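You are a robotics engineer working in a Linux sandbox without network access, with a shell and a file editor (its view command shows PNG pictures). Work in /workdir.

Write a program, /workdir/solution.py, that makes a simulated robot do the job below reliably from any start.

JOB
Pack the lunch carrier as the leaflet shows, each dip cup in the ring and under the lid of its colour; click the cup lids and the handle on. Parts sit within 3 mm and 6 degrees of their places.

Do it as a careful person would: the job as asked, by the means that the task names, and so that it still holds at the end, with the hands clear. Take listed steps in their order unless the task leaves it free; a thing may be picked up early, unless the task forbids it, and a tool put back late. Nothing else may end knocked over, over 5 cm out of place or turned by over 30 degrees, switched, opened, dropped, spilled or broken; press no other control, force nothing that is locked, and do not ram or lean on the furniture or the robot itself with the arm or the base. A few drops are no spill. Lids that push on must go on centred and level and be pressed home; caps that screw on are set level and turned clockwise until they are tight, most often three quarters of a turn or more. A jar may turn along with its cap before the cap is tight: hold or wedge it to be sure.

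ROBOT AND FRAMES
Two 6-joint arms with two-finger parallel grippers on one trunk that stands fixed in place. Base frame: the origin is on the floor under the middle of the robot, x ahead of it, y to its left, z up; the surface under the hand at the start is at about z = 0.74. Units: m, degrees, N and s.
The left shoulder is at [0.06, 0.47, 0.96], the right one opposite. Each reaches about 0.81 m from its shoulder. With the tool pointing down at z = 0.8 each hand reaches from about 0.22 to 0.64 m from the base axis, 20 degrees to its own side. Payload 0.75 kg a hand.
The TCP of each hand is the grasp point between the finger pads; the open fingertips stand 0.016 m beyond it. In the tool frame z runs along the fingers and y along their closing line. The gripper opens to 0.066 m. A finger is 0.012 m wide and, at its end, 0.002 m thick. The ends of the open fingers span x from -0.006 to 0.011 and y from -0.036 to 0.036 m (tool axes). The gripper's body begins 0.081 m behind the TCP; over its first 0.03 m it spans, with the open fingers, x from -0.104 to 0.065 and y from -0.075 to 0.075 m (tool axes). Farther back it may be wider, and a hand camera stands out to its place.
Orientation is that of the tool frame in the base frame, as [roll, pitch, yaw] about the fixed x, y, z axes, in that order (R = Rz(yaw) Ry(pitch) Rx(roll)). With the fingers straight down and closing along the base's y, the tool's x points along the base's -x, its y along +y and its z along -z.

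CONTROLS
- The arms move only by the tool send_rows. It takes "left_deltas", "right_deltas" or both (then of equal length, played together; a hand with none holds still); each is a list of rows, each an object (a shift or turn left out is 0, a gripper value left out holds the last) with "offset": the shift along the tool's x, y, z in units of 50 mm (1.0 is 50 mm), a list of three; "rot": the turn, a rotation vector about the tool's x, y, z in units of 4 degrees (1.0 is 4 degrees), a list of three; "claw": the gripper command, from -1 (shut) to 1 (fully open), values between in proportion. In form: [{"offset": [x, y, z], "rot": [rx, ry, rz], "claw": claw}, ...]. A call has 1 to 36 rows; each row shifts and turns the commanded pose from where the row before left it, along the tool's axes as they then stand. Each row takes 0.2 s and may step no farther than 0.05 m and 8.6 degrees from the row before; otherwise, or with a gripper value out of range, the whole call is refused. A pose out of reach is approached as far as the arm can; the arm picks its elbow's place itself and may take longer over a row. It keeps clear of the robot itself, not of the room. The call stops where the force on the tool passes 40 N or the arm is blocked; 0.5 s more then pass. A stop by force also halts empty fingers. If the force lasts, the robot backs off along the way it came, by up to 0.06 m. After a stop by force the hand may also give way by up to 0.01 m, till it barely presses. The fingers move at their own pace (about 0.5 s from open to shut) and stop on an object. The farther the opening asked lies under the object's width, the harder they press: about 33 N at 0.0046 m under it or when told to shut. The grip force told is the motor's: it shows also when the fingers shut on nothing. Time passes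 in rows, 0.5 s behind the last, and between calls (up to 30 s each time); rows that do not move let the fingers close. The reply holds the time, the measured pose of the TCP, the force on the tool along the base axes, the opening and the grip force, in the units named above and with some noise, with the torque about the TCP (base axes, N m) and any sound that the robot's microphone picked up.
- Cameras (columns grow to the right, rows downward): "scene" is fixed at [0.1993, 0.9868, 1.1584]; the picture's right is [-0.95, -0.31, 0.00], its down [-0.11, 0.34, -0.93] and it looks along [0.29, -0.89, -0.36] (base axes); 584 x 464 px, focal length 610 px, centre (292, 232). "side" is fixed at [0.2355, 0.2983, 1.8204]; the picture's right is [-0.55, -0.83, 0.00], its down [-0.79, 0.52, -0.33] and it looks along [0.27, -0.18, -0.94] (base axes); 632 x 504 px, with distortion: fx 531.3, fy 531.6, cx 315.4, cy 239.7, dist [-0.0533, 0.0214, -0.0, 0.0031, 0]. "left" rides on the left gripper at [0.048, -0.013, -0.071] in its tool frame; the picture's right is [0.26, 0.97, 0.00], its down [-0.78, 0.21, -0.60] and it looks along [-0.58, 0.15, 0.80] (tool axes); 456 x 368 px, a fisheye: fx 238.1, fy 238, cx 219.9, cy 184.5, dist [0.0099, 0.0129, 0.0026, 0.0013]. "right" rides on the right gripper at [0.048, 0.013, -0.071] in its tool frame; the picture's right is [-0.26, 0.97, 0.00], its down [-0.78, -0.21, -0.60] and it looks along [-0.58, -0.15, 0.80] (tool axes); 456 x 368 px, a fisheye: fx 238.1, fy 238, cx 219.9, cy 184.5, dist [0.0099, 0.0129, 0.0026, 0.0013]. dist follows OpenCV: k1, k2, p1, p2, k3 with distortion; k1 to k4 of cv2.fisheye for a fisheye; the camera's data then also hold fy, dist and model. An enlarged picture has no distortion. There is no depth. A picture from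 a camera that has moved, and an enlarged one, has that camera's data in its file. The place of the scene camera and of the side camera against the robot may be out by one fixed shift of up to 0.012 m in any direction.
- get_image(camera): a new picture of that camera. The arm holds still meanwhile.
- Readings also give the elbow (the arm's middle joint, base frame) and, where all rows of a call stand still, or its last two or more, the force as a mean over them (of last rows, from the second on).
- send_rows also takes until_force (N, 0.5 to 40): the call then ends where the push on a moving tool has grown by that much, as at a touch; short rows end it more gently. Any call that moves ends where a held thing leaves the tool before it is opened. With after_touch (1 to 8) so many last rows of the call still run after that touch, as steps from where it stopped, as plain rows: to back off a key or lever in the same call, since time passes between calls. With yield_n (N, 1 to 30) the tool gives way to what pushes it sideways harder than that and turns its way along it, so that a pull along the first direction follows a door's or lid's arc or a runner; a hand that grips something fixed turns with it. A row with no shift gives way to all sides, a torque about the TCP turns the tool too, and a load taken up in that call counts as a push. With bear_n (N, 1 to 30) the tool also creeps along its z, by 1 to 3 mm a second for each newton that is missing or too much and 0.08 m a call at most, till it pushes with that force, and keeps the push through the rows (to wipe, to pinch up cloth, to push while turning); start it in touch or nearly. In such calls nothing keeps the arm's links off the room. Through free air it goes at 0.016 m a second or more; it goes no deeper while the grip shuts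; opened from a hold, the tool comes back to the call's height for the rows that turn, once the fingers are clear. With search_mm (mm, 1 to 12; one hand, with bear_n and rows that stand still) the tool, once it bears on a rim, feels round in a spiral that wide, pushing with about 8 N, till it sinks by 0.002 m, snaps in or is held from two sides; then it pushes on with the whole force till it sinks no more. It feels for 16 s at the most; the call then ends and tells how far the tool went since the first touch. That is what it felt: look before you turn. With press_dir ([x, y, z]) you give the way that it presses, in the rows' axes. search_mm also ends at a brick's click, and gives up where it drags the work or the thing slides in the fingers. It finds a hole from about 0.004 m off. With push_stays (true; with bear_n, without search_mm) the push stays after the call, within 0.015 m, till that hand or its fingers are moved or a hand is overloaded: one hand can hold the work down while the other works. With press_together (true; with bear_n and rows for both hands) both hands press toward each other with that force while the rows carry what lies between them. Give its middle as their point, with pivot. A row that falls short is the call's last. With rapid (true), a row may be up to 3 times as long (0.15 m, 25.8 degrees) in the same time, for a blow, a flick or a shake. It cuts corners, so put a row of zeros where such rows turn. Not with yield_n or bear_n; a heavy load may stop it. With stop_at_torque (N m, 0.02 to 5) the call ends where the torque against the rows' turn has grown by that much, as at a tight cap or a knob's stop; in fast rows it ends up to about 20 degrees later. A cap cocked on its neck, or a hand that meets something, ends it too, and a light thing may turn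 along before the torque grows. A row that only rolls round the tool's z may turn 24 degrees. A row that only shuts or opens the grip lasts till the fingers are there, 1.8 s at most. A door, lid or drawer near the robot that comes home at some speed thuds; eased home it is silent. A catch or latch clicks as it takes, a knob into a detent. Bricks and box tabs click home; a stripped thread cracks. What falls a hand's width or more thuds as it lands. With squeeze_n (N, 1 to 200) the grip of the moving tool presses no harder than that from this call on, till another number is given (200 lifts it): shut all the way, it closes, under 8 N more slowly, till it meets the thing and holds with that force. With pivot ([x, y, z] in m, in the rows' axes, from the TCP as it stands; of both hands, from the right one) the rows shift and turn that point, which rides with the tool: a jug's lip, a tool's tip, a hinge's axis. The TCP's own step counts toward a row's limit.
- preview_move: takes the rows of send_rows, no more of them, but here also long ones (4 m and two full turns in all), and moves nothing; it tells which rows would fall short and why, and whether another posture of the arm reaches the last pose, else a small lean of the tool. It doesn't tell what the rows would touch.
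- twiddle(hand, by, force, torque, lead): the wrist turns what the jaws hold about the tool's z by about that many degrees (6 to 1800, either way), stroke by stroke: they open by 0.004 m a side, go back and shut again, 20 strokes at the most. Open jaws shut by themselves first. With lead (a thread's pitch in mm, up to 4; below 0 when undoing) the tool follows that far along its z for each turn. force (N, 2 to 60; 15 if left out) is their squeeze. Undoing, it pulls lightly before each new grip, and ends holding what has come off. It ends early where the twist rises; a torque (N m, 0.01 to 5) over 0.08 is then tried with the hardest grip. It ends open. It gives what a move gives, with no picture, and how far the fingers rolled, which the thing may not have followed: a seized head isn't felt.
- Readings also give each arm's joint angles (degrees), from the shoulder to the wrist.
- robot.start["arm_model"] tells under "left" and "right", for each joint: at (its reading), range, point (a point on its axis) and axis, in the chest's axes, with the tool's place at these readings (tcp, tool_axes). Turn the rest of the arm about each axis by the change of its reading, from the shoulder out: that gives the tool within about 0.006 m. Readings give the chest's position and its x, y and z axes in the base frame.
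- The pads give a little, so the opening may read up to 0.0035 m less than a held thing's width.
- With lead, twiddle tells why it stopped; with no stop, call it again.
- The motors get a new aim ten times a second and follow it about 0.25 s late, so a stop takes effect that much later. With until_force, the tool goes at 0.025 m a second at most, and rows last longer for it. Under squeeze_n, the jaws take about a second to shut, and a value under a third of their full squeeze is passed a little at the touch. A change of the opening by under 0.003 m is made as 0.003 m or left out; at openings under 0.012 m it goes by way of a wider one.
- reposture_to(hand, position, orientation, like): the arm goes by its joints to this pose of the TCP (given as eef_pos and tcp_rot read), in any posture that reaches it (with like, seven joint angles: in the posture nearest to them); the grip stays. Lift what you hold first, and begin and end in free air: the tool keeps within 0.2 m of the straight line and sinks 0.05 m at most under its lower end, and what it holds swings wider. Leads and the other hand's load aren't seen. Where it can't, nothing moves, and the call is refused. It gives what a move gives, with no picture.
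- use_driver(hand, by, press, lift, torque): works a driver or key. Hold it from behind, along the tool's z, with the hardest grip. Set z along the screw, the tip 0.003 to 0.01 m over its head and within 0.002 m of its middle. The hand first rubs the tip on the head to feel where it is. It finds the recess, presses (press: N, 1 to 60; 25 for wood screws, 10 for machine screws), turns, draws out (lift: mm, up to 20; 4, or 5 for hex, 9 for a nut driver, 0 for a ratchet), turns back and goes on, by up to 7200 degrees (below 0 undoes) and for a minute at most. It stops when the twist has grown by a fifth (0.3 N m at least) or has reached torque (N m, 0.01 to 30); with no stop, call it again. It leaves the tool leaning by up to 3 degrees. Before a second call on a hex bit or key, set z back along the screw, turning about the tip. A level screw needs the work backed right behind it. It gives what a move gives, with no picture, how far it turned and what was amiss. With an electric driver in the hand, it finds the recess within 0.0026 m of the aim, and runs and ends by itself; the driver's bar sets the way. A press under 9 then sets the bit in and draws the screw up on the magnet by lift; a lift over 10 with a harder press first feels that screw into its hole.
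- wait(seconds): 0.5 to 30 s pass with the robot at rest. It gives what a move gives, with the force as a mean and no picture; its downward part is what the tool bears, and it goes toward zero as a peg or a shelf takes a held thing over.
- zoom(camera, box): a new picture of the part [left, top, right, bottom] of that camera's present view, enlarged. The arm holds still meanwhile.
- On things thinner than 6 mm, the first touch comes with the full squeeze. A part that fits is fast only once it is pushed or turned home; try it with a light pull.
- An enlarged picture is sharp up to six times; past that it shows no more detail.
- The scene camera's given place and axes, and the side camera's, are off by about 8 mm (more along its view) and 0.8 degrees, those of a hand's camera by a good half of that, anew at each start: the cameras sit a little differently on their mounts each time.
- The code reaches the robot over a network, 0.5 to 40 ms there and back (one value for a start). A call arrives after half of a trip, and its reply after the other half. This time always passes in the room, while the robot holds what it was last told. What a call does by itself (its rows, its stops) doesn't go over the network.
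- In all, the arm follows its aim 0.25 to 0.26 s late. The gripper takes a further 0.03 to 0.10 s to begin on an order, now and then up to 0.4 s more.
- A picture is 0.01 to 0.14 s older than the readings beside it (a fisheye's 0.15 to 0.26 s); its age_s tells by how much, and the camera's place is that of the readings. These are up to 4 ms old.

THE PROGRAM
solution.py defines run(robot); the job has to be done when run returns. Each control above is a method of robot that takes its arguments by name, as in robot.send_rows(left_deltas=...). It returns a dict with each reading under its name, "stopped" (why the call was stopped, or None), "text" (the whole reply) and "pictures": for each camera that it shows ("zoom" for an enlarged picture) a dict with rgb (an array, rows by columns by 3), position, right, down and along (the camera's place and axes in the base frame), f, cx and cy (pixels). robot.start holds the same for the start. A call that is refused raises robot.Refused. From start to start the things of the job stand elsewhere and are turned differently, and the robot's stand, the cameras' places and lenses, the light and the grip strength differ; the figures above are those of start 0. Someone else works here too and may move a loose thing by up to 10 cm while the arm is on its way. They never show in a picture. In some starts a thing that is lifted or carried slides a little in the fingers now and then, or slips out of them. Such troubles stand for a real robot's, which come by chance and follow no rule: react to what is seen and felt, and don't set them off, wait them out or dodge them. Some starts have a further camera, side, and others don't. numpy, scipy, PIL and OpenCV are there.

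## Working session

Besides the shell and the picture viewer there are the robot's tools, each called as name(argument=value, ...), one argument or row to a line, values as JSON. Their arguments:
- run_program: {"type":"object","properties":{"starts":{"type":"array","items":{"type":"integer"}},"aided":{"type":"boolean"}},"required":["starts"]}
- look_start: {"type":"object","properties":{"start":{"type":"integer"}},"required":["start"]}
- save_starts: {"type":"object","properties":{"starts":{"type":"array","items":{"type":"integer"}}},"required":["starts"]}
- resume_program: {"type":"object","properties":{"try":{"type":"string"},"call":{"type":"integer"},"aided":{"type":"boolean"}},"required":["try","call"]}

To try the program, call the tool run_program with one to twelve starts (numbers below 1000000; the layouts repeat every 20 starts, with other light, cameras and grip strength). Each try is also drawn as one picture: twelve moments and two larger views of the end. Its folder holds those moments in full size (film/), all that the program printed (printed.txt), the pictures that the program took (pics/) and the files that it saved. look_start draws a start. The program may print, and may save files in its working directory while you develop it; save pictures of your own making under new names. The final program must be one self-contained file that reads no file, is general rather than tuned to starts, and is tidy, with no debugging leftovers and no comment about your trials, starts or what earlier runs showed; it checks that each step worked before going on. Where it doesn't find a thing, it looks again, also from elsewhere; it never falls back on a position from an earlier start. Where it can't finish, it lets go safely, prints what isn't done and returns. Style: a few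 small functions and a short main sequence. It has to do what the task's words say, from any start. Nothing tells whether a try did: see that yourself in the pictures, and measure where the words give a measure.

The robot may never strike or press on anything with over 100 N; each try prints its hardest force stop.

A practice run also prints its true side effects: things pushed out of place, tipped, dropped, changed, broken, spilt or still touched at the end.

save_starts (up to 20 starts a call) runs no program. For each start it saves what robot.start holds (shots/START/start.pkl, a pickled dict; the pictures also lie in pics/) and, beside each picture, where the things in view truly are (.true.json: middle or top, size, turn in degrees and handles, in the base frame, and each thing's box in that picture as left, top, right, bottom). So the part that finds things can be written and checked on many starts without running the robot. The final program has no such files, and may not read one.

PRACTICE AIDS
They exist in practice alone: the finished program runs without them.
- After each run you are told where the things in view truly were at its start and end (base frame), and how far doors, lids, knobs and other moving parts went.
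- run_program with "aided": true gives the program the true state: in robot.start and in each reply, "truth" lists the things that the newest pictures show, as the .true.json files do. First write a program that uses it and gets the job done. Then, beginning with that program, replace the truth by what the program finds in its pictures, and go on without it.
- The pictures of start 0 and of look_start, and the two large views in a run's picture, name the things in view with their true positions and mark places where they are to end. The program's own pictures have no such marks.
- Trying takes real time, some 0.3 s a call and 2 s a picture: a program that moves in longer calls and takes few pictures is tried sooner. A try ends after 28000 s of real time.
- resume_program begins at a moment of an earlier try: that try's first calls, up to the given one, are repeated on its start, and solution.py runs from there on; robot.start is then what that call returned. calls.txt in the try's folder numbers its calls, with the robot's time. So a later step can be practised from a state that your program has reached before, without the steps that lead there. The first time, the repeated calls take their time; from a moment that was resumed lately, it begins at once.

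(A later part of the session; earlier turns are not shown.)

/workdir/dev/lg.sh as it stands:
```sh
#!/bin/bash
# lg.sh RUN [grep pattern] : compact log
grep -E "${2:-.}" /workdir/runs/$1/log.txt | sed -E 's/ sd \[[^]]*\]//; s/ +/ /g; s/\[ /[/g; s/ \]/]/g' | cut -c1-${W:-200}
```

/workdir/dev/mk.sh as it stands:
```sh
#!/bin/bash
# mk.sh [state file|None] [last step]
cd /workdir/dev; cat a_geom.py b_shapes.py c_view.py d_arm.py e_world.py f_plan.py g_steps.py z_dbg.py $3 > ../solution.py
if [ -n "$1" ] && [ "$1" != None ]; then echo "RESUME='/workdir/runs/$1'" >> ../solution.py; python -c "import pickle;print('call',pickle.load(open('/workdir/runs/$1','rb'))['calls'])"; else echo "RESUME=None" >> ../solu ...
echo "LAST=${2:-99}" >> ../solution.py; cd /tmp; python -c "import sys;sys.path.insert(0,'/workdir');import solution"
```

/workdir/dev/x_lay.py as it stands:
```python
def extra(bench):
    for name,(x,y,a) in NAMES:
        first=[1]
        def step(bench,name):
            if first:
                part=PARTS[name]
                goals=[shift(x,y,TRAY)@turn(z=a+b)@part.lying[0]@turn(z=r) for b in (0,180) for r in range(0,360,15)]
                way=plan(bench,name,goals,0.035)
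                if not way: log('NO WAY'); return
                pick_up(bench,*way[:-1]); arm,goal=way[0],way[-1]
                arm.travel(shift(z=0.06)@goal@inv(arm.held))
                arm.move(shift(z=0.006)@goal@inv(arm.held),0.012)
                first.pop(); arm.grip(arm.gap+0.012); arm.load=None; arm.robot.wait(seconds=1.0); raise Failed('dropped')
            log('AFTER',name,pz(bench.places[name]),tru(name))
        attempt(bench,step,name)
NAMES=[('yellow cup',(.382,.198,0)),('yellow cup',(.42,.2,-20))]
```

```bash
cd /workdir/dev; W=200 ./lg.sh 051_start72 | grep -v " grip \|hover\|park\|ANCHOR\|move l step\|convey\|let_go" | sed -E 's/ moved \[[^]]*\]//; s/ foot.*//' | head -90
```

```text
[341 0s] plan yellow cup 0.2s left start [407. 216.8 744.] yaw -105.0 lean [-0. -0.] axis [0.77, 0.0, -0.64] goal [368.5 198. 760.9] yaw -90.0 lean [0. -57.3] clear 12 3
[346 541s] fit#1 examine<pick_up yellow cup q 0.85 [420.9 212.9 755.7] yaw -105.0 lean [1.4 -0.3] | true [408. 212. 757.] yaw 56.0 tilt 0
[347 542s] move l pick_up to [433. 258.3 814.3] miss [0.2 -0.1 0.] 0.3deg q [-62. 65. 137.] F [-10.5 3.7 4.2] gap 65.9
[349 543s] fit#2 pick_up<step yellow cup q 0.85 [421. 214.5 756.5] yaw -105.0 lean [0.4 -0.] | true [408. 212. 757.] yaw 56.0 tilt 0
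[350 545s] move l pick_up to [428. 241.1 798.7] miss [-0.9 -0.1 -0.2] 0.2deg q [-65. 62. 138.] F [3. 0.5 4.7] gap 51.1
[351 546s] move l pick_up to [423.1 222.5 782.8] miss [-0.2 -0.1 -0.8] 0.3deg q [-68. 60. 139.] F [-9.5 2.9 6.9] gap 51.1
[353 550s] move l pick_up to [424.6 221.2 822.1] miss [-0.1 0.1 -1.] 0.6deg q [-65. 63. 134.] F [11.2 -2. -8.3] gap 33.1
[359 566s] PRINT Trouble: dropped. ['Traceback (most recent call last):', ' ~~~~^^^^^^^^^^^^^^^^^^^', ' ^^^^^^^^^^^^^^^^^^^^^^^']
[367 580s] move l find to [340. 260. 1050.] miss [-0.1 0.7 -0.4] 0.5deg q [-3. 90. -35.] F [-8.3 7.3 -7.8] gap 65.9
[369 580s] fit#3 examine<scan yellow cup q 0.81 [363.3 201.8 761.4] yaw 179.1 lean [-0.8 -57.3] | true [376. 199. 761.] yaw 89.0 tilt 90
[373 585s] fit#4 <genexpr><inspect q 0.46 [383.9 207.6 729.2] yaw -0.9 lean [-2. 0.2] 
[373 585s] fit#5 <genexpr><inspect q 0.79 [364.4 206.4 762.3] yaw 179.2 lean [-0.9 -57.3] 
[373 585s] plan yellow cup 4.3s left start [364.6 206.3 760.9] yaw -94.7 lean [-0.9 -57.3] axis [0.77, 0.0, -0.64] goal [440. 448.9 744.] yaw -60.0 lean [0. 0.] clear -1 13
[378 599s] fit#6 examine<pick_up yellow cup q 0.85 [369.7 199.9 771.] yaw -83.8 lean [0.1 -57.3] | true [376. 199. 761.] yaw 89.0 tilt 90
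[379 600s] move l pick_up to [426.9 211.9 817.4] miss [-1.9 0.8 -4.1] 1.0deg q [-29. 97. -13.] F [18.8 -7.5 -5.9] gap 65.9
[381 602s] fit#7 pick_up<stand_up yellow cup q 0.85 [369.5 199.8 771.3] yaw -83.7 lean [-0.1 -57.3] | true [376. 199. 761.] yaw 89.0 tilt 90
[382 603s] move l pick_up to [411.2 206.8 798.8] miss [-0.4 0.2 -2.1] 0.4deg q [-30. 92. -11.] F [17.4 -7.2 -7.1] gap 48.8
[383 604s] move l pick_up to [395.7 201.9 779.9] miss [-0.5 -0.1 -0.1] 0.2deg q [-30. 88. -10.] F [15.9 -7.5 -7.3] gap 48.8
[385 608s] move l pick_up to [394.8 201.3 819.9] miss [1.1 -0.6 1.8] 0.2deg q [-30. 92. -12.] F [1.8 -0.7 -6.5] gap 32.8
[389 616s] fit#8 track<set_down yellow cup q 0.81 [441.8 451.1 790.1] yaw -60.2 lean [-1. -0.3] | true [428. 446. 794.] yaw 104.0 tilt 2
[390 618s] move l set_down to [433.8 453.2 787.5] miss [-1.9 -0.6 -1.1] 0.4deg q [-85. 51. 153.] F [3.3 3.1 2.2] gap 32.8
[391 620s] move l set_down to [433.8 453.2 767.5] miss [4.5 0.5 6.3] 0.7deg q [-87. 51. 156.] F [-9.1 -1.1 14.] gap 32.8
[394 622s] fit#9 examine<set_down yellow cup q 0.85 [442.6 444.2 753.4] yaw -60.0 lean [1.7 1.2] | true [428. 441. 758.] yaw 107.0 tilt 0
[399 632s] fit#10 <genexpr><inspect q 0.85 [427.3 441.1 743.6] yaw 125.8 lean [0.2 0.9] 
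[399 632s] fit#11 <genexpr><inspect q 0.37 [420.1 434.7 741.] yaw -136.4 lean [35.4 -45.] 
[399 632s] HOLLOW yellow cup True [48.7 71.3 86.6] | true [428. 441. 758.] yaw 107.0 tilt 0
[399 632s] AFTER yellow cup [427.3 441.1 743.6] yaw 125.8 lean [0.2 0.9] | true [428. 441. 758.] yaw 107.0 tilt 0
[399 632s] plan yellow cup 0.2s left start [427.3 441.1 743.6] yaw -54.2 lean [0.2 0.9] axis [0.77, 0.0, -0.64] goal [432.7 195.4 760.9] yaw 160.0 lean [19.6 53.8] clear 14 5
[404 642s] fit#12 examine<pick_up yellow cup q 0.86 [443.1 444.8 752.2] yaw -55.1 lean [1.3 1.1] | true [428. 441. 758.] yaw 107.0 tilt 0
[405 644s] move l pick_up to [416.1 483.4 810.7] miss [0.1 -0. -0.9] 0.1deg q [-82. 52. 150.] F [-8.3 -2.5 5.4] gap 65.9
[407 645s] fit#13 pick_up<step yellow cup q 0.85 [441.6 446. 753.8] yaw -55.1 lean [0.2 0.2] | true [428. 441. 758.] yaw 107.0 tilt 0
[408 646s] move l pick_up to [425.9 468.5 796.1] miss [0.4 1.3 -1.3] 0.2deg q [-87. 51. 153.] F [-4.7 -1.7 5.5] gap 51.1
[409 648s] move l pick_up to [436.9 452.7 780.1] miss [0.2 0. -0.7] 0.5deg q [-92. 50. 156.] F [-7.5 -1.2 7.1] gap 51.1
[411 652s] move l pick_up to [437.6 452.7 819.4] miss [0.5 0.2 -0.7] 0.5deg q [-85. 51. 145.] F [7.4 2. -7.4] gap 33.1
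[418 670s] PRINT Trouble: dropped. ['Traceback (most recent call last):', ' ~~~~^^^^^^^^^^^^^^^^^^^', ' ^^^^^^^^^^^^^^^^^^^^^^^']
[427 689s] move l find to [340. 260. 1050.] miss [0.3 -0.5 2.6] 0.2deg q [-3. 91. -35.] F [-8.1 8.1 -6.5] gap 65.9
[429 689s] fit#14 examine<scan yellow cup q 0.85 [421.6 197.2 757.2] yaw 175.5 lean [4.2 57.1] | true [407. 195. 761.] yaw 86.0 tilt 90
[433 695s] fit#15 <genexpr><inspect q 0.45 [411.1 204.2 738.] yaw 175.6 lean [-1.8 -0.] 
[433 695s] fit#16 <genexpr><inspect q 0.84 [422.2 202.3 759.5] yaw 175.8 lean [4.2 57.1] 
[433 695s] plan yellow cup 3.3s left start [421.7 202.5 760.9] yaw -99.6 lean [4.2 57.1] axis [0.77, 0.0, -0.64] goal [440. 448.9 744.] yaw -60.0 lean [0. 0.] clear 11 13
[438 716s] fit#17 examine<pick_up yellow cup q 0.85 [436.6 214.2 761.1] yaw -99.1 lean [4.4 57.1] | true [407. 195. 761.] yaw 86.0 tilt 90
[439 717s] move l pick_up to [380.1 230.6 807.2] miss [1.4 -0.9 1.] 0.8deg q [122. 20. 11.] F [-3.7 3.5 5.3] gap 65.9
[441 719s] fit#18 pick_up<stand_up yellow cup q 0.85 [435.9 214.3 762.1] yaw -99.8 lean [4.5 57.1] | true [407. 195. 761.] yaw 86.0 tilt 90
[442 720s] move l pick_up to [394.8 224.6 789.4] miss [-1.4 0.1 -0.9] 0.4deg q [128. 21. 6.] F [-5.6 4.2 5.8] gap 48.0
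[443 722s] move l pick_up to [410. 218.5 770.5] miss [-1.3 0.2 -1.2] 0.4deg q [132. 21. 2.] F [-6.3 4.6 6.7] gap 48.0
[445 725s] move l pick_up to [411. 218.4 810.1] miss [-0.3 1.5 -1.6] 0.5deg q [117. 18. 19.] F [6.4 -6.4 -10.] gap 33.1
[450 737s] fit#19 track<set_down yellow cup q 0.81 [439.2 449.2 787.4] yaw -60.3 lean [-0.7 -0.7] | true [426. 445. 791.] yaw 138.0 tilt 3
[451 738s] move l set_down to [436.8 455.1 788.2] miss [0.9 0. 0.5] 0.3deg q [-84. 51. 151.] F [-7. -1.8 7.3] gap 33.1
[452 740s] move l set_down to [436.8 455.1 768.2] miss [4.6 0.2 7.1] 0.8deg q [-86. 51. 155.] F [-8.1 -1.2 16.7] gap 33.1
[455 742s] fit#20 examine<set_down yellow cup q 0.85 [444.6 446.9 753.3] yaw -60.0 lean [1.7 1.2] | true [430. 444. 758.] yaw 136.0 tilt 0
[460 753s] fit#21 <genexpr><inspect q 0.86 [429.3 443.9 743.6] yaw 124.2 lean [0.2 0.9] 
[460 753s] fit#22 <genexpr><inspect q 0.43 [423.5 437. 738.9] yaw 44.3 lean [39.9 -41.1] 
[460 753s] HOLLOW yellow cup True [47.6 70. 85.] | true [430. 444. 758.] yaw 136.0 tilt 0
[460 753s] AFTER yellow cup [429.3 443.9 743.6] yaw 124.2 lean [0.2 0.9] | true [430. 444. 758.] yaw 136.0 tilt 0
[460 753s] END
```

```bash
cd /workdir/dev; ./mk.sh
```

```text
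(no output)
```

run_program(
  starts=[84,85,86,87,88,89,90,91,92,93,94,95],
  aided=true,
)

```text
start 84: the program ran to its end; ended at 947 s after 620 calls; force stops 0; side effects: none; picture: runs/052_start84/film.png
truly, at the start (base frame, m): carrier frame middle [0.405, 0.12, 0.824], turned -7.0 degrees; blue rice tin middle [0.396, 0.466, 0.769], turned -2.0 degrees; red adobo tin middle [0.56, 0.43, 0.769], turned -90.0 degrees; yellow dip tin middle [0.421, -0.105, 0.769], turned 94.0 degrees; red dip cup middle [0.58, 0.285, 0.757], turned -90.0 degrees; yellow dip cup middle [0.425, 0.326, 0.757], turned -150.0 degrees; green dip cup middle [0.515, 0.285, 0.757], turned -90.0 degrees; carrier lid middle [0.574, -0.11, 0.759], turned 92.0 degrees; red cup lid middle [0.438, 0.254, 0.749], turned -91.0 degrees; yellow cup lid middle [0.519, -0.376, 0.745], turned -24.0 degrees; green cup lid middle [0.605, -0.265, 0.749], turned -90.0 degrees; carrier handle middle [0.384, -0.28, 0.775], turned 137.0 degrees; rice and adobo tray middle [0.48, 0.38, 0.746], turned -90.0 degrees; carrier lid tray middle [0.48, -0.19, 0.748], turned -90.0 degrees; lunch carrier leaflet middle [0.755, 0.095, 0.873], turned -90.0 degrees
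truly, at the end (base frame, m): carrier frame middle [0.355, 0.07, 0.824], turned 4.0 degrees; blue rice tin middle [0.355, 0.069, 0.772], turned 4.0 degrees; red adobo tin middle [0.356, 0.069, 0.817], turned -176.0 degrees; yellow dip tin middle [0.355, 0.069, 0.862], turned -176.0 degrees; red dip cup middle [0.383, 0.087, 0.858], turned -65.0 degrees; yellow dip cup middle [0.358, 0.034, 0.858], turned 102.0 degrees; green dip cup middle [0.325, 0.083, 0.858], turned 77.0 degrees; carrier lid middle [0.354, 0.069, 0.897], turned 127.0 degrees; red cup lid middle [0.383, 0.087, 0.871], turned 33.0 degrees; yellow cup lid middle [0.358, 0.034, 0.871], turned 43.0 degrees; green cup lid middle [0.325, 0.083, 0.871], turned 122.0 degrees; carrier handle middle [0.355, 0.07, 0.922], turned -176.0 degrees; rice and adobo tray middle [0.479, 0.38, 0.746], turned -90.0 degrees; carrier lid tray middle [0.48, -0.19, 0.748], turned -90.0 degrees
Trouble: the fingers missed the yellow cap.

start 85: the program ran to its end; ended at 957 s after 647 calls; force stops 0; side effects: none; picture: runs/052_start85/film.png
truly, at the start (base frame, m): carrier frame middle [0.465, 0.112, 0.824], turned 12.0 degrees; blue rice tin middle [0.45, 0.43, 0.769], turned -90.0 degrees; red adobo tin middle [0.61, 0.43, 0.769], turned -90.0 degrees; yellow dip tin middle [0.427, -0.116, 0.769], turned 65.0 degrees; red dip cup middle [0.637, 0.26, 0.757], turned -109.0 degrees; yellow dip cup middle [0.427, 0.304, 0.757], turned 81.0 degrees; green dip cup middle [0.565, 0.285, 0.757], turned -90.0 degrees; carrier lid middle [0.61, -0.14, 0.759], turned -90.0 degrees; red cup lid middle [0.481, 0.263, 0.749], turned 95.0 degrees; yellow cup lid middle [0.595, -0.288, 0.749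], turned -90.0 degrees; green cup lid middle [0.649, -0.292, 0.749], turned 93.0 degrees; carrier handle middle [0.475, -0.29, 0.775], turned 0.0 degrees; carrier lid tray middle [0.53, -0.19, 0.748], turned -90.0 degrees; rice and adobo tray middle [0.53, 0.38, 0.746], turned -90.0 degrees
truly, at the end (base frame, m): carrier frame middle [0.415, 0.089, 0.824], turned 0.0 degrees; blue rice tin middle [0.415, 0.088, 0.772], turned -179.0 degrees; red adobo tin middle [0.415, 0.088, 0.817], turned -179.0 degrees; yellow dip tin middle [0.415, 0.09, 0.862], turned 0.0 degrees; red dip cup middle [0.386, 0.072, 0.858], turned 142.0 degrees; yellow dip cup middle [0.416, 0.123, 0.858], turned -162.0 degrees; green dip cup middle [0.446, 0.073, 0.858], turned -115.0 degrees; carrier lid middle [0.415, 0.09, 0.897], turned -58.0 degrees; red cup lid middle [0.386, 0.072, 0.871], turned -134.0 degrees; yellow cup lid middle [0.416, 0.123, 0.871], turned -74.0 degrees; green cup lid middle [0.446, 0.073, 0.871], turned -81.0 degrees; carrier handle middle [0.415, 0.089, 0.922], turned 0.0 degrees; rice and adobo tray middle [0.529, 0.38, 0.746], turned -90.0 degrees; carrier lid tray middle [0.526, -0.191, 0.748], turned -89.0 degrees
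Trouble: the right arm stopped: stopped in row 5 (right hand): the held thing left the tool; the commanded pose is now the measured one.

start 86: the program ran to its end; ended at 961 s after 618 calls; force stops 0; side effects: none; picture: runs/052_start86/film.png
truly, at the start (base frame, m): carrier frame middle [0.48, 0.03, 0.824], turned -11.0 degrees; blue rice tin middle [0.35, 0.33, 0.769], turned -90.0 degrees; red adobo tin middle [0.51, 0.33, 0.769], turned -90.0 degrees; yellow dip tin middle [0.35, -0.245, 0.769], turned -90.0 degrees; red dip cup middle [0.555, 0.176, 0.757], turned 147.0 degrees; yellow dip cup middle [0.296, 0.192, 0.757], turned -29.0 degrees; green dip cup middle [0.457, 0.167, 0.757], turned 31.0 degrees; carrier lid middle [0.51, -0.24, 0.759], turned -90.0 degrees; red cup lid middle [0.397, 0.185, 0.749], turned -90.0 degrees; yellow cup lid middle [0.471, -0.344, 0.749], turned 76.0 degrees; green cup lid middle [0.555, -0.365, 0.749], turned -90.0 degrees; carrier handle middle [0.375, -0.39, 0.775], turned 0.0 degrees; carrier lid tray middle [0.43, -0.29, 0.748], turned -90.0 degrees; rice and adobo tray middle [0.43, 0.28, 0.746], turned -90.0 degrees; lunch carrier leaflet middle [0.719, 0.104, 0.873], turned -93.0 degrees
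truly, at the end (base frame, m): carrier frame middle [0.306, 0.001, 0.824], turned 1.0 degrees; blue rice tin middle [0.305, 0.0, 0.772], turned -179.0 degrees; red adobo tin middle [0.306, 0.001, 0.817], turned -179.0 degrees; yellow dip tin middle [0.306, 0.001, 0.862], turned 1.0 degrees; red dip cup middle [0.277, -0.017, 0.858], turned 11.0 degrees; yellow dip cup middle [0.306, 0.035, 0.858], turned 65.0 degrees; green dip cup middle [0.337, -0.015, 0.858], turned 43.0 degrees; carrier lid middle [0.305, 0.002, 0.897], turned 121.0 degrees; red cup lid middle [0.277, -0.017, 0.871], turned 165.0 degrees; yellow cup lid middle [0.306, 0.035, 0.871], turned -11.0 degrees; green cup lid middle [0.337, -0.015, 0.871], turned -165.0 degrees; carrier handle middle [0.306, 0.001, 0.922], turned 1.0 degrees; carrier lid tray middle [0.431, -0.29, 0.748], turned -90.0 degrees; rice and adobo tray middle [0.434, 0.278, 0.746], turned -89.0 degrees

start 87: the program ran to its end; ended at 984 s after 634 calls; force stops 0; side effects: none; picture: runs/052_start87/film.png
truly, at the start (base frame, m): carrier frame middle [0.471, 0.096, 0.824], turned -12.0 degrees; blue rice tin middle [0.4, 0.43, 0.769], turned -90.0 degrees; red adobo tin middle [0.56, 0.43, 0.769], turned -90.0 degrees; yellow dip tin middle [0.4, -0.145, 0.769], turned -90.0 degrees; red dip cup middle [0.592, 0.303, 0.757], turned -17.0 degrees; yellow dip cup middle [0.368, 0.305, 0.757], turned -58.0 degrees; green dip cup middle [0.515, 0.285, 0.757], turned -90.0 degrees; carrier lid middle [0.56, -0.14, 0.759], turned -90.0 degrees; red cup lid middle [0.454, 0.265, 0.749], turned -78.0 degrees; yellow cup lid middle [0.545, -0.243, 0.749], turned 176.0 degrees; green cup lid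 middle [0.605, -0.265, 0.749], turned -90.0 degrees; carrier handle middle [0.365, -0.289, 0.755], turned -6.0 degrees; rice and adobo tray middle [0.48, 0.38, 0.746], turned -90.0 degrees; carrier lid tray middle [0.48, -0.19, 0.748], turned -90.0 degrees
truly, at the end (base frame, m): carrier frame middle [0.359, 0.079, 0.824], turned 0.0 degrees; blue rice tin middle [0.359, 0.079, 0.772], turned 180.0 degrees; red adobo tin middle [0.359, 0.079, 0.817], turned -180.0 degrees; yellow dip tin middle [0.36, 0.079, 0.862], turned 0.0 degrees; red dip cup middle [0.33, 0.062, 0.858], turned -173.0 degrees; yellow dip cup middle [0.36, 0.113, 0.858], turned 43.0 degrees; green dip cup middle [0.39, 0.062, 0.858], turned -97.0 degrees; carrier lid middle [0.36, 0.079, 0.897], turned -59.0 degrees; red cup lid middle [0.33, 0.062, 0.871], turned -106.0 degrees; yellow cup lid middle [0.36, 0.113, 0.871], turned -59.0 degrees; green cup lid middle [0.39, 0.062, 0.871], turned -150.0 degrees; carrier handle middle [0.359, 0.079, 0.922], turned -180.0 degrees; rice and adobo tray middle [0.48, 0.38, 0.746], turned -90.0 degrees; carrier lid tray middle [0.48, -0.19, 0.748], turned -90.0 degrees
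Trouble: the yellow cup has moved.

start 88: the program ran to its end; ended at 961 s after 640 calls; force stops 0; side effects: none; picture: runs/052_start88/film.png
truly, at the start (base frame, m): carrier frame middle [0.441, 0.147, 0.824], turned -108.0 degrees; blue rice tin middle [0.35, 0.48, 0.769], turned -90.0 degrees; red adobo tin middle [0.527, 0.44, 0.769], turned 1.0 degrees; yellow dip tin middle [0.35, -0.095, 0.769], turned -90.0 degrees; red dip cup middle [0.57, 0.303, 0.757], turned -4.0 degrees; yellow dip cup middle [0.285, 0.357, 0.757], turned -38.0 degrees; green dip cup middle [0.464, 0.313, 0.757], turned 39.0 degrees; carrier lid middle [0.51, -0.09, 0.759], turned -90.0 degrees; red cup lid middle [0.363, 0.358, 0.749], turned 91.0 degrees; yellow cup lid middle [0.497, -0.191, 0.749], turned 7.0 degrees; green cup lid middle [0.555, -0.215, 0.749], turned -90.0 degrees; carrier handle middle [0.375, -0.24, 0.775], turned 0.0 degrees; carrier lid tray middle [0.43, -0.14, 0.748], turned -90.0 degrees; rice and adobo tray middle [0.43, 0.43, 0.746], turned -90.0 degrees; lunch carrier leaflet middle [0.723, 0.044, 0.873], turned -94.0 degrees
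truly, at the end (base frame, m): carrier frame middle [0.314, 0.131, 0.824], turned 4.0 degrees; blue rice tin middle [0.313, 0.131, 0.772], turned -175.0 degrees; red adobo tin middle [0.314, 0.131, 0.817], turned 4.0 degrees; yellow dip tin middle [0.314, 0.131, 0.862], turned 4.0 degrees; red dip cup middle [0.286, 0.112, 0.858], turned -161.0 degrees; yellow dip cup middle [0.311, 0.165, 0.858], turned 16.0 degrees; green dip cup middle [0.345, 0.116, 0.858], turned 10.0 degrees; carrier lid middle [0.315, 0.131, 0.897], turned -115.0 degrees; red cup lid middle [0.286, 0.112, 0.871], turned 64.0 degrees; yellow cup lid middle [0.311, 0.165, 0.871], turned 104.0 degrees; green cup lid middle [0.345, 0.116, 0.871], turned -29.0 degrees; carrier handle middle [0.314, 0.131, 0.922], turned 4.0 degrees; rice and adobo tray middle [0.429, 0.428, 0.746], turned -90.0 degrees; carrier lid tray middle [0.429, -0.14, 0.748], turned -90.0 degrees
Trouble: the red cup has moved.

start 89: the program ran to its end; ended at 1035 s after 675 calls; force stops 0; side effects: none; picture: runs/052_start89/film.png
truly, at the start (base frame, m): carrier frame middle [0.495, 0.129, 0.824], turned -177.0 degrees; blue rice tin middle [0.4, 0.48, 0.769], turned -90.0 degrees; red adobo tin middle [0.56, 0.48, 0.769], turned -90.0 degrees; yellow dip tin middle [0.4, -0.095, 0.769], turned -90.0 degrees; red dip cup middle [0.556, 0.348, 0.757], turned 36.0 degrees; yellow dip cup middle [0.355, 0.32, 0.757], turned -162.0 degrees; green dip cup middle [0.481, 0.24, 0.754], turned 134.0 degrees; carrier lid middle [0.56, -0.09, 0.759], turned -90.0 degrees; red cup lid middle [0.447, 0.335, 0.749], turned -90.0 degrees; yellow cup lid middle [0.545, -0.238, 0.749], turned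 -90.0 degrees; green cup lid middle [0.605, -0.215, 0.749], turned -90.0 degrees; carrier handle middle [0.425, -0.24, 0.775], turned 0.0 degrees; carrier lid tray middle [0.48, -0.14, 0.748], turned -90.0 degrees
truly, at the end (base frame, m): carrier frame middle [0.348, 0.115, 0.824], turned -179.0 degrees; blue rice tin middle [0.349, 0.114, 0.772], turned -179.0 degrees; red adobo tin middle [0.349, 0.115, 0.817], turned -179.0 degrees; yellow dip tin middle [0.349, 0.114, 0.862], turned 1.0 degrees; red dip cup middle [0.32, 0.096, 0.858], turned -103.0 degrees; yellow dip cup middle [0.349, 0.147, 0.858], turned -47.0 degrees; green dip cup middle [0.379, 0.097, 0.858], turned 133.0 degrees; carrier lid middle [0.35, 0.114, 0.897], turned -58.0 degrees; red cup lid middle [0.32, 0.096, 0.871], turned 46.0 degrees; yellow cup lid middle [0.349, 0.147, 0.871], turned 62.0 degrees; green cup lid middle [0.379, 0.097, 0.871], turned 51.0 degrees; carrier handle middle [0.348, 0.115, 0.922], turned 1.0 degrees; rice and adobo tray middle [0.481, 0.431, 0.746], turned -91.0 degrees; carrier lid tray middle [0.479, -0.141, 0.748], turned -90.0 degrees
Trouble: the green cap has moved.

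start 90: the program ran to its end; ended at 986 s after 644 calls; force stops 0; side effects: none; picture: runs/052_start90/film.png
truly, at the start (base frame, m): carrier frame middle [0.482, 0.206, 0.824], turned 161.0 degrees; blue rice tin middle [0.4, 0.53, 0.769], turned -90.0 degrees; red adobo tin middle [0.56, 0.53, 0.769], turned -90.0 degrees; yellow dip tin middle [0.4, -0.045, 0.769], turned -90.0 degrees; red dip cup middle [0.606, 0.362, 0.757], turned 10.0 degrees; yellow dip cup middle [0.34, 0.399, 0.757], turned -44.0 degrees; green dip cup middle [0.518, 0.4, 0.757], turned 8.0 degrees; carrier lid middle [0.56, -0.04, 0.759], turned -90.0 degrees; red cup lid middle [0.447, 0.385, 0.749], turned -90.0 degrees; yellow cup lid middle [0.545, -0.188, 0.749], turned -90.0 degrees; green cup lid middle [0.605, -0.214, 0.749], turned -142.0 degrees; carrier handle middle [0.425, -0.19, 0.775], turned 0.0 degrees; carrier lid tray middle [0.48, -0.09, 0.748], turned -90.0 degrees; rice and adobo tray middle [0.48, 0.48, 0.746], turned -90.0 degrees; lunch carrier leaflet middle [0.768, 0.176, 0.873], turned -88.0 degrees
truly, at the end (base frame, m): carrier frame middle [0.352, 0.165, 0.824], turned -178.0 degrees; blue rice tin middle [0.353, 0.165, 0.772], turned -177.0 degrees; red adobo tin middle [0.353, 0.165, 0.817], turned -178.0 degrees; yellow dip tin middle [0.353, 0.164, 0.862], turned -178.0 degrees; red dip cup middle [0.382, 0.182, 0.858], turned 61.0 degrees; yellow dip cup middle [0.355, 0.129, 0.858], turned -132.0 degrees; green dip cup middle [0.323, 0.178, 0.858], turned 156.0 degrees; carrier lid middle [0.354, 0.164, 0.897], turned -104.0 degrees; red cup lid middle [0.382, 0.182, 0.871], turned 48.0 degrees; yellow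 cup lid middle [0.355, 0.129, 0.871], turned 46.0 degrees; green cup lid middle [0.323, 0.178, 0.871], turned 120.0 degrees; carrier handle middle [0.352, 0.165, 0.922], turned 2.0 degrees; rice and adobo tray middle [0.482, 0.479, 0.746], turned -90.0 degrees
Trouble: the green cap has moved.

start 91: the program ran to its end; ended at 995 s after 669 calls; force stops 2, the hardest at 53 N; side effects: none; picture: runs/052_start91/film.png
truly, at the start (base frame, m): carrier frame middle [0.434, 0.233, 0.824], turned -3.0 degrees; blue rice tin middle [0.35, 0.53, 0.769], turned -90.0 degrees; red adobo tin middle [0.51, 0.53, 0.769], turned -90.0 degrees; yellow dip tin middle [0.35, -0.045, 0.769], turned -90.0 degrees; red dip cup middle [0.514, 0.378, 0.757], turned 176.0 degrees; yellow dip cup middle [0.31, 0.398, 0.757], turned 135.0 degrees; green dip cup middle [0.465, 0.385, 0.757], turned -90.0 degrees; carrier lid middle [0.51, -0.04, 0.759], turned -90.0 degrees; red cup lid middle [0.401, 0.359, 0.749], turned 71.0 degrees; yellow cup lid middle [0.445, -0.279, 0.745], turned 2.0 degrees; green cup lid middle [0.563, -0.142, 0.749], turned 5.0 degrees; carrier handle middle [0.375, -0.19, 0.775], turned 0.0 degrees; carrier lid tray middle [0.43, -0.09, 0.748], turned -90.0 degrees; rice and adobo tray middle [0.43, 0.48, 0.746], turned -90.0 degrees; lunch carrier leaflet middle [0.724, 0.18, 0.873], turned -87.0 degrees
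truly, at the end (base frame, m): carrier frame middle [0.303, 0.183, 0.824], turned 3.0 degrees; blue rice tin middle [0.303, 0.183, 0.772], turned -176.0 degrees; red adobo tin middle [0.303, 0.183, 0.817], turned -176.0 degrees; yellow dip tin middle [0.303, 0.183, 0.862], turned -176.0 degrees; red dip cup middle [0.332, 0.201, 0.858], turned -166.0 degrees; yellow dip cup middle [0.306, 0.148, 0.858], turned 95.0 degrees; green dip cup middle [0.273, 0.197, 0.858], turned 60.0 degrees; carrier lid middle [0.303, 0.183, 0.897], turned -87.0 degrees; red cup lid middle [0.332, 0.201, 0.871], turned 28.0 degrees; yellow cup lid middle [0.306, 0.148, 0.871], turned -53.0 degrees; green cup lid middle [0.273, 0.197, 0.871], turned 6.0 degrees; carrier handle middle [0.303, 0.183, 0.922], turned 3.0 degrees; rice and adobo tray middle [0.43, 0.479, 0.746], turned -90.0 degrees; carrier lid tray middle [0.428, -0.087, 0.748], turned -90.0 degrees
Trouble: the fingers missed the yellow cap.
Trouble: the left arm stopped: stopped in row 6 (left hand): the force on the tool passed its limit at 40 N (the readings are from after the stop); the commanded pose is now the measured one.
Trouble: the left arm stopped: stopped in row 7 (left hand): the force on the tool passed its limit at 53 N (the readings are from after the stop); the commanded pose is now the measured one.

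start 92: the program ran to its end; ended at 920 s after 627 calls; force stops 0; side effects: none; picture: runs/052_start92/film.png
truly, at the start (base frame, m): carrier frame middle [0.576, 0.057, 0.824], turned -19.0 degrees; blue rice tin middle [0.45, 0.38, 0.769], turned -90.0 degrees; red adobo tin middle [0.61, 0.38, 0.769], turned -90.0 degrees; yellow dip tin middle [0.45, -0.195, 0.769], turned -90.0 degrees; red dip cup middle [0.649, 0.258, 0.757], turned 17.0 degrees; yellow dip cup middle [0.408, 0.212, 0.757], turned 56.0 degrees; green dip cup middle [0.565, 0.235, 0.757], turned -90.0 degrees; carrier lid middle [0.592, -0.217, 0.759], turned 0.0 degrees; red cup lid middle [0.509, 0.201, 0.749], turned -86.0 degrees; yellow cup lid middle [0.595, -0.338, 0.749], turned -90.0 degrees; green cup lid middle [0.655, -0.315, 0.749], turned -90.0 degrees; carrier handle middle [0.475, -0.34, 0.775], turned 0.0 degrees; carrier lid tray middle [0.53, -0.24, 0.748], turned -90.0 degrees; rice and adobo tray middle [0.53, 0.33, 0.746], turned -90.0 degrees
truly, at the end (base frame, m): carrier frame middle [0.394, 0.062, 0.824], turned 2.0 degrees; blue rice tin middle [0.394, 0.06, 0.772], turned -178.0 degrees; red adobo tin middle [0.394, 0.061, 0.817], turned -178.0 degrees; yellow dip tin middle [0.394, 0.061, 0.862], turned 2.0 degrees; red dip cup middle [0.366, 0.042, 0.858], turned -123.0 degrees; yellow dip cup middle [0.394, 0.094, 0.858], turned -149.0 degrees; green dip cup middle [0.425, 0.044, 0.858], turned -95.0 degrees; carrier lid middle [0.395, 0.062, 0.897], turned 62.0 degrees; red cup lid middle [0.366, 0.042, 0.871], turned -160.0 degrees; yellow cup lid middle [0.394, 0.094, 0.871], turned -176.0 degrees; green cup lid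 middle [0.425, 0.044, 0.871], turned -13.0 degrees; carrier handle middle [0.394, 0.062, 0.922], turned 2.0 degrees; rice and adobo tray middle [0.532, 0.329, 0.746], turned -90.0 degrees; carrier lid tray middle [0.53, -0.24, 0.748], turned -90.0 degrees

start 93: the program ran to its end; ended at 1002 s after 660 calls; force stops 0; side effects: none; picture: runs/052_start93/film.png
truly, at the start (base frame, m): carrier frame middle [0.437, 0.11, 0.824], turned 0.0 degrees; blue rice tin middle [0.4, 0.48, 0.769], turned -90.0 degrees; red adobo tin middle [0.56, 0.48, 0.769], turned -90.0 degrees; yellow dip tin middle [0.4, -0.095, 0.769], turned -90.0 degrees; red dip cup middle [0.615, 0.295, 0.757], turned -10.0 degrees; yellow dip cup middle [0.359, 0.303, 0.757], turned -171.0 degrees; green dip cup middle [0.435, 0.25, 0.754], turned -4.0 degrees; carrier lid middle [0.56, -0.09, 0.759], turned -90.0 degrees; red cup lid middle [0.441, 0.353, 0.749], turned 17.0 degrees; yellow cup lid middle [0.545, -0.238, 0.749], turned -90.0 degrees; green cup lid middle [0.622, -0.224, 0.749], turned 51.0 degrees; carrier handle middle [0.362, -0.225, 0.755], turned 180.0 degrees; carrier lid tray middle [0.48, -0.14, 0.748], turned -90.0 degrees
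truly, at the end (base frame, m): carrier frame middle [0.361, 0.105, 0.824], turned 0.0 degrees; blue rice tin middle [0.361, 0.105, 0.772], turned -179.0 degrees; red adobo tin middle [0.361, 0.105, 0.817], turned -180.0 degrees; yellow dip tin middle [0.361, 0.104, 0.862], turned 0.0 degrees; red dip cup middle [0.332, 0.086, 0.858], turned -100.0 degrees; yellow dip cup middle [0.362, 0.138, 0.858], turned -44.0 degrees; green dip cup middle [0.392, 0.087, 0.858], turned 15.0 degrees; carrier lid middle [0.361, 0.104, 0.898], turned -57.0 degrees; red cup lid middle [0.332, 0.086, 0.871], turned 150.0 degrees; yellow cup lid middle [0.362, 0.138, 0.871], turned 0.0 degrees; green cup lid middle [0.392, 0.087, 0.871], turned 126.0 degrees; carrier handle middle [0.361, 0.105, 0.922], turned -180.0 degrees; rice and adobo tray middle [0.48, 0.43, 0.746], turned -90.0 degrees; carrier lid tray middle [0.48, -0.14, 0.748], turned -90.0 degrees
Trouble: the lid does not sit well.

start 94: the program ran to its end; ended at 924 s after 597 calls; force stops 0; side effects: none; picture: runs/052_start94/film.png
truly, at the start (base frame, m): carrier frame middle [0.512, 0.129, 0.824], turned 17.0 degrees; blue rice tin middle [0.361, 0.509, 0.769], turned 69.0 degrees; red adobo tin middle [0.561, 0.469, 0.769], turned -179.0 degrees; yellow dip tin middle [0.4, -0.095, 0.769], turned -90.0 degrees; red dip cup middle [0.593, 0.365, 0.757], turned 12.0 degrees; yellow dip cup middle [0.332, 0.329, 0.757], turned -64.0 degrees; green dip cup middle [0.493, 0.34, 0.757], turned -90.0 degrees; carrier lid middle [0.56, -0.09, 0.759], turned -90.0 degrees; red cup lid middle [0.412, 0.365, 0.749], turned -82.0 degrees; yellow cup lid middle [0.563, -0.261, 0.749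], turned 111.0 degrees; green cup lid middle [0.618, -0.231, 0.749], turned -168.0 degrees; carrier handle middle [0.403, -0.219, 0.753], turned -170.0 degrees; carrier lid tray middle [0.48, -0.14, 0.748], turned -90.0 degrees; rice and adobo tray middle [0.458, 0.436, 0.746], turned -90.0 degrees
truly, at the end (base frame, m): carrier frame middle [0.34, 0.116, 0.824], turned 1.0 degrees; blue rice tin middle [0.34, 0.115, 0.772], turned 1.0 degrees; red adobo tin middle [0.34, 0.116, 0.817], turned -179.0 degrees; yellow dip tin middle [0.341, 0.115, 0.862], turned 1.0 degrees; red dip cup middle [0.312, 0.097, 0.858], turned -151.0 degrees; yellow dip cup middle [0.341, 0.148, 0.858], turned 35.0 degrees; green dip cup middle [0.371, 0.097, 0.858], turned -112.0 degrees; carrier lid middle [0.341, 0.115, 0.897], turned -73.0 degrees; red cup lid middle [0.312, 0.097, 0.871], turned 53.0 degrees; yellow cup lid middle [0.341, 0.148, 0.871], turned 51.0 degrees; green cup lid middle [0.371, 0.097, 0.871], turned -109.0 degrees; carrier handle middle [0.34, 0.116, 0.922], turned -179.0 degrees; rice and adobo tray middle [0.459, 0.436, 0.746], turned -90.0 degrees; carrier lid tray middle [0.48, -0.14, 0.748], turned -90.0 degrees

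start 95: the program ran to its end; ended at 966 s after 621 calls; force stops 0; side effects: none; picture: runs/052_start95/film.png
truly, at the start (base frame, m): carrier frame middle [0.409, 0.072, 0.824], turned 16.0 degrees; blue rice tin middle [0.35, 0.43, 0.769], turned -90.0 degrees; red adobo tin middle [0.51, 0.43, 0.769], turned -90.0 degrees; yellow dip tin middle [0.35, -0.145, 0.769], turned -90.0 degrees; red dip cup middle [0.548, 0.3, 0.757], turned -29.0 degrees; yellow dip cup middle [0.33, 0.285, 0.757], turned -90.0 degrees; green dip cup middle [0.465, 0.285, 0.757], turned -90.0 degrees; carrier lid middle [0.51, -0.14, 0.759], turned -90.0 degrees; red cup lid middle [0.397, 0.285, 0.749], turned -90.0 degrees; yellow cup lid middle [0.5, -0.365, 0.745], turned -63.0 degrees; green cup lid middle [0.553, -0.28, 0.749], turned -102.0 degrees; carrier handle middle [0.379, -0.298, 0.755], turned 110.0 degrees; carrier lid tray middle [0.43, -0.19, 0.748], turned -90.0 degrees; rice and adobo tray middle [0.43, 0.38, 0.746], turned -90.0 degrees
truly, at the end (base frame, m): carrier frame middle [0.302, 0.083, 0.824], turned 2.0 degrees; blue rice tin middle [0.303, 0.082, 0.772], turned -177.0 degrees; red adobo tin middle [0.303, 0.082, 0.817], turned -177.0 degrees; yellow dip tin middle [0.303, 0.083, 0.862], turned 2.0 degrees; red dip cup middle [0.275, 0.064, 0.858], turned -176.0 degrees; yellow dip cup middle [0.302, 0.116, 0.858], turned 10.0 degrees; green dip cup middle [0.334, 0.066, 0.858], turned -99.0 degrees; carrier lid middle [0.304, 0.083, 0.897], turned -57.0 degrees; red cup lid middle [0.275, 0.064, 0.871], turned -120.0 degrees; yellow cup lid middle [0.302, 0.116, 0.871], turned -76.0 degrees; green cup lid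 middle [0.334, 0.066, 0.871], turned -176.0 degrees; carrier handle middle [0.302, 0.083, 0.922], turned -178.0 degrees; rice and adobo tray middle [0.431, 0.38, 0.746], turned -90.0 degrees; carrier lid tray middle [0.43, -0.19, 0.748], turned -90.0 degrees
```

```bash
cd /workdir/dev; W=230 ./lg.sh 052_start91 | sed -E 's/ moved \[[^]]*\]//; s/ foot.*//' | grep -B14 -A6 "STOPPED" | cut -c1-200 | head -70
```

```text
[79 121s] move l pick_up to [286.2 122.9 756.8] miss [-0.7 -0.7 -0.1] 0.3deg q [-0. 41. 80.] F [1.2 -2.4 4.7] gap 55.1
[80 123s] grip l (0,) gap 0.0 force 24.2
[80 123s] PRINT Trouble: the fingers missed the yellow cap. [' set_down(bench, *fetch(bench, name, [T for spot in spots for T in turned(name, spot)], 0.035))', ' pick_up(bench, *way[:-1])', " raise Fa
[81 125s] grip l (0.009,) gap 9.9 force 0.1
[82 127s] move l let_go to [286.1 123.7 806.2] miss [-0.9 0.2 -4.9] 0.5deg q [-1. 48. 80.] F [-1.3 1.8 -7.7] gap 9.9
[83 129s] move l park to [285.2 123.9 1020.] miss [-0.9 0.5 -0.1] 0.1deg q [-0. 85. 80.] F [-0.4 -0.7 -8.] gap 9.9
[84 135s] move l park to [300. 380. 1050.] miss [-1.9 0.6 3.5] 0.8deg q [-0. 87. -18.] F [9.8 -4.3 2.9] gap 9.9
[85 136s] ANCHOR
[86 136s] ANCHOR
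[87 138s] grip l (0.066,) gap 65.8 force 0.1
[88 139s] move l find to [340. 260. 1050.] miss [0.8 0.8 1.4] 0.2deg q [-0. 87. -35.] F [-8. 6.2 -5.8] gap 65.8
[90 139s] fit#24 examine<scan yellow cap q 0.74 [319.2 216.8 749.1] yaw 0.3 lean [1.4 3.9] | true [320. 217. 745.] yaw 31.0 tilt 0
[91 142s] grip l (0.066,) gap 65.8 force 0.1
[92 144s] move l hover_over to [321.1 213.8 1020.] miss [0.3 0. -0.7] 0.3deg q [-0. 82. 2.] F [-2.3 2.4 0.2] gap 65.8
[93 146s] STOPPED stopped in row 6 (left hand): the force on the tool passed its limit at 40 N (the readings are from after the stop); the commanded pose is now the measured one
[93 146s] move l hover_over to [321.1 213.8 825.3] miss [-0.3 0.3 79.8] 0.3deg q [-0. 61. 2.] F [-5.6 5.9 -2.8] gap 65.8
[93 146s] PRINT Trouble: the left arm stopped: stopped in row 6 (left hand): the force on the tool passed its limit at 40 N (the readings are from after the stop); the commanded pose is now the measur
[94 147s] grip l (0.07479999999999999,) gap 65.8 force 0.1
[95 147s] ANCHOR
[96 149s] move l let_go to [321.1 214.2 955.2] miss [-0.2 -0.2 -2.6] 0.5deg q [-1. 70. 2.] F [0. 0.1 -8.1] gap 65.8
[97 150s] move l park to [320.9 214. 1020.] miss [0.2 -0.7 -1.] 0.1deg q [-1. 82. 2.] F [0.4 -0.1 -6.6] gap 65.8
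--
[116 170s] move l park to [300. 380. 1050.] miss [0.3 -0.1 1.2] 0.5deg q [-0. 87. -19.] F [9.2 -4.7 3.6] gap 65.8
[117 171s] grip r (0.066,) gap 65.8 force 0.0
[118 174s] move r find to [340. -100. 1050.] miss [1.3 0.5 0.4] 0.7deg q [-1. 91. 59.] F [-8.1 -12.5 -6.6] gap 65.8
[120 174s] fit#35 examine<scan lid q 0.76 [508. -29.3 743.6] yaw -0.0 lean [-0.2 -0.5] | true [510. -40. 759.] yaw -90.0 tilt 0
[121 174s] fit#36 examine<scan handle q 0.69 [371. -179.7 745.6] yaw -0.1 lean [-0.5 -0.5] | true [375. -190. 775.] yaw 0.0 tilt 0
[122 174s] fit#37 examine<scan yellow tin q 0.76 [346.4 -35. 746.8] yaw 90.0 lean [-0.1 0.1] | true [350. -45. 769.] yaw -90.0 tilt 0
[123 174s] fit#38 examine<scan green cap q 0.75 [563.3 -132.6 740.2] yaw 0.0 lean [-0.3 -0.] | true [563. -142. 749.] yaw 5.0 tilt 0
[124 180s] move r find to [460. -150. 1050.] miss [-0.3 -0.5 0.3] 0.2deg q [-1. 100. 44.] F [-16.7 -13.6 -8.4] gap 65.8
[126 183s] move r find to [550. -250. 1050.] miss [-3.8 -2.7 -2.5] 0.4deg q [-1. 106. 30.] F [-17.5 -7.4 -8.1] gap 65.8
[128 187s] move r find to [320. -300. 1050.] miss [-1.2 -2. 3.5] 0.4deg q [-1. 84. 39.] F [9.1 5.9 5.1] gap 65.8
[130 187s] fit#39 examine<scan yellow tin q 0.73 [348.5 -40.2 746.6] yaw 90.0 lean [0.1 -0.3] | true [350. -45. 769.] yaw -90.0 tilt 0
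[131 190s] move r park to [300. -380. 1050.] miss [-1.3 -0.5 2.4] 0.3deg q [-1. 85. 26.] F [9.8 4.7 3.1] gap 65.8
[132 191s] grip l (0.066,) gap 65.8 force 0.1
[133 194s] move l hover_over to [321.5 213.5 1020.] miss [-0.6 0.3 -0.1] 0.2deg q [-0. 82. 2.] F [-7.9 8.2 -3.8] gap 65.8
[134 195s] STOPPED stopped in row 7 (left hand): the force on the tool passed its limit at 53 N (the readings are from after the stop); the commanded pose is now the measured one
[134 195s] move l hover_over to [321.5 213.5 825.3] miss [0.4 -1.3 76.5] 2.7deg q [0. 59. -1.] F [-0.5 -3.2 3.7] gap 65.8
[134 195s] PRINT Trouble: the left arm stopped: stopped in row 7 (left hand): the force on the tool passed its limit at 53 N (the readings are from after the stop); the commanded pose is now the measu
[135 196s] grip l (0.07479999999999999,) gap 65.8 force 0.1
[136 197s] ANCHOR
[137 199s] move l let_go to [321. 212.8 951.8] miss [0.3 -0.2 -2.9] 0.5deg q [0. 68. -1.] F [0.1 -0.8 -7.4] gap 65.8
[138 200s] move l park to [321.3 212.6 1020.] miss [-0.3 0.4 -1.7] 0.0deg q [0. 81. -1.] F [-0.4 -0.6 -7.5] gap 65.8
```

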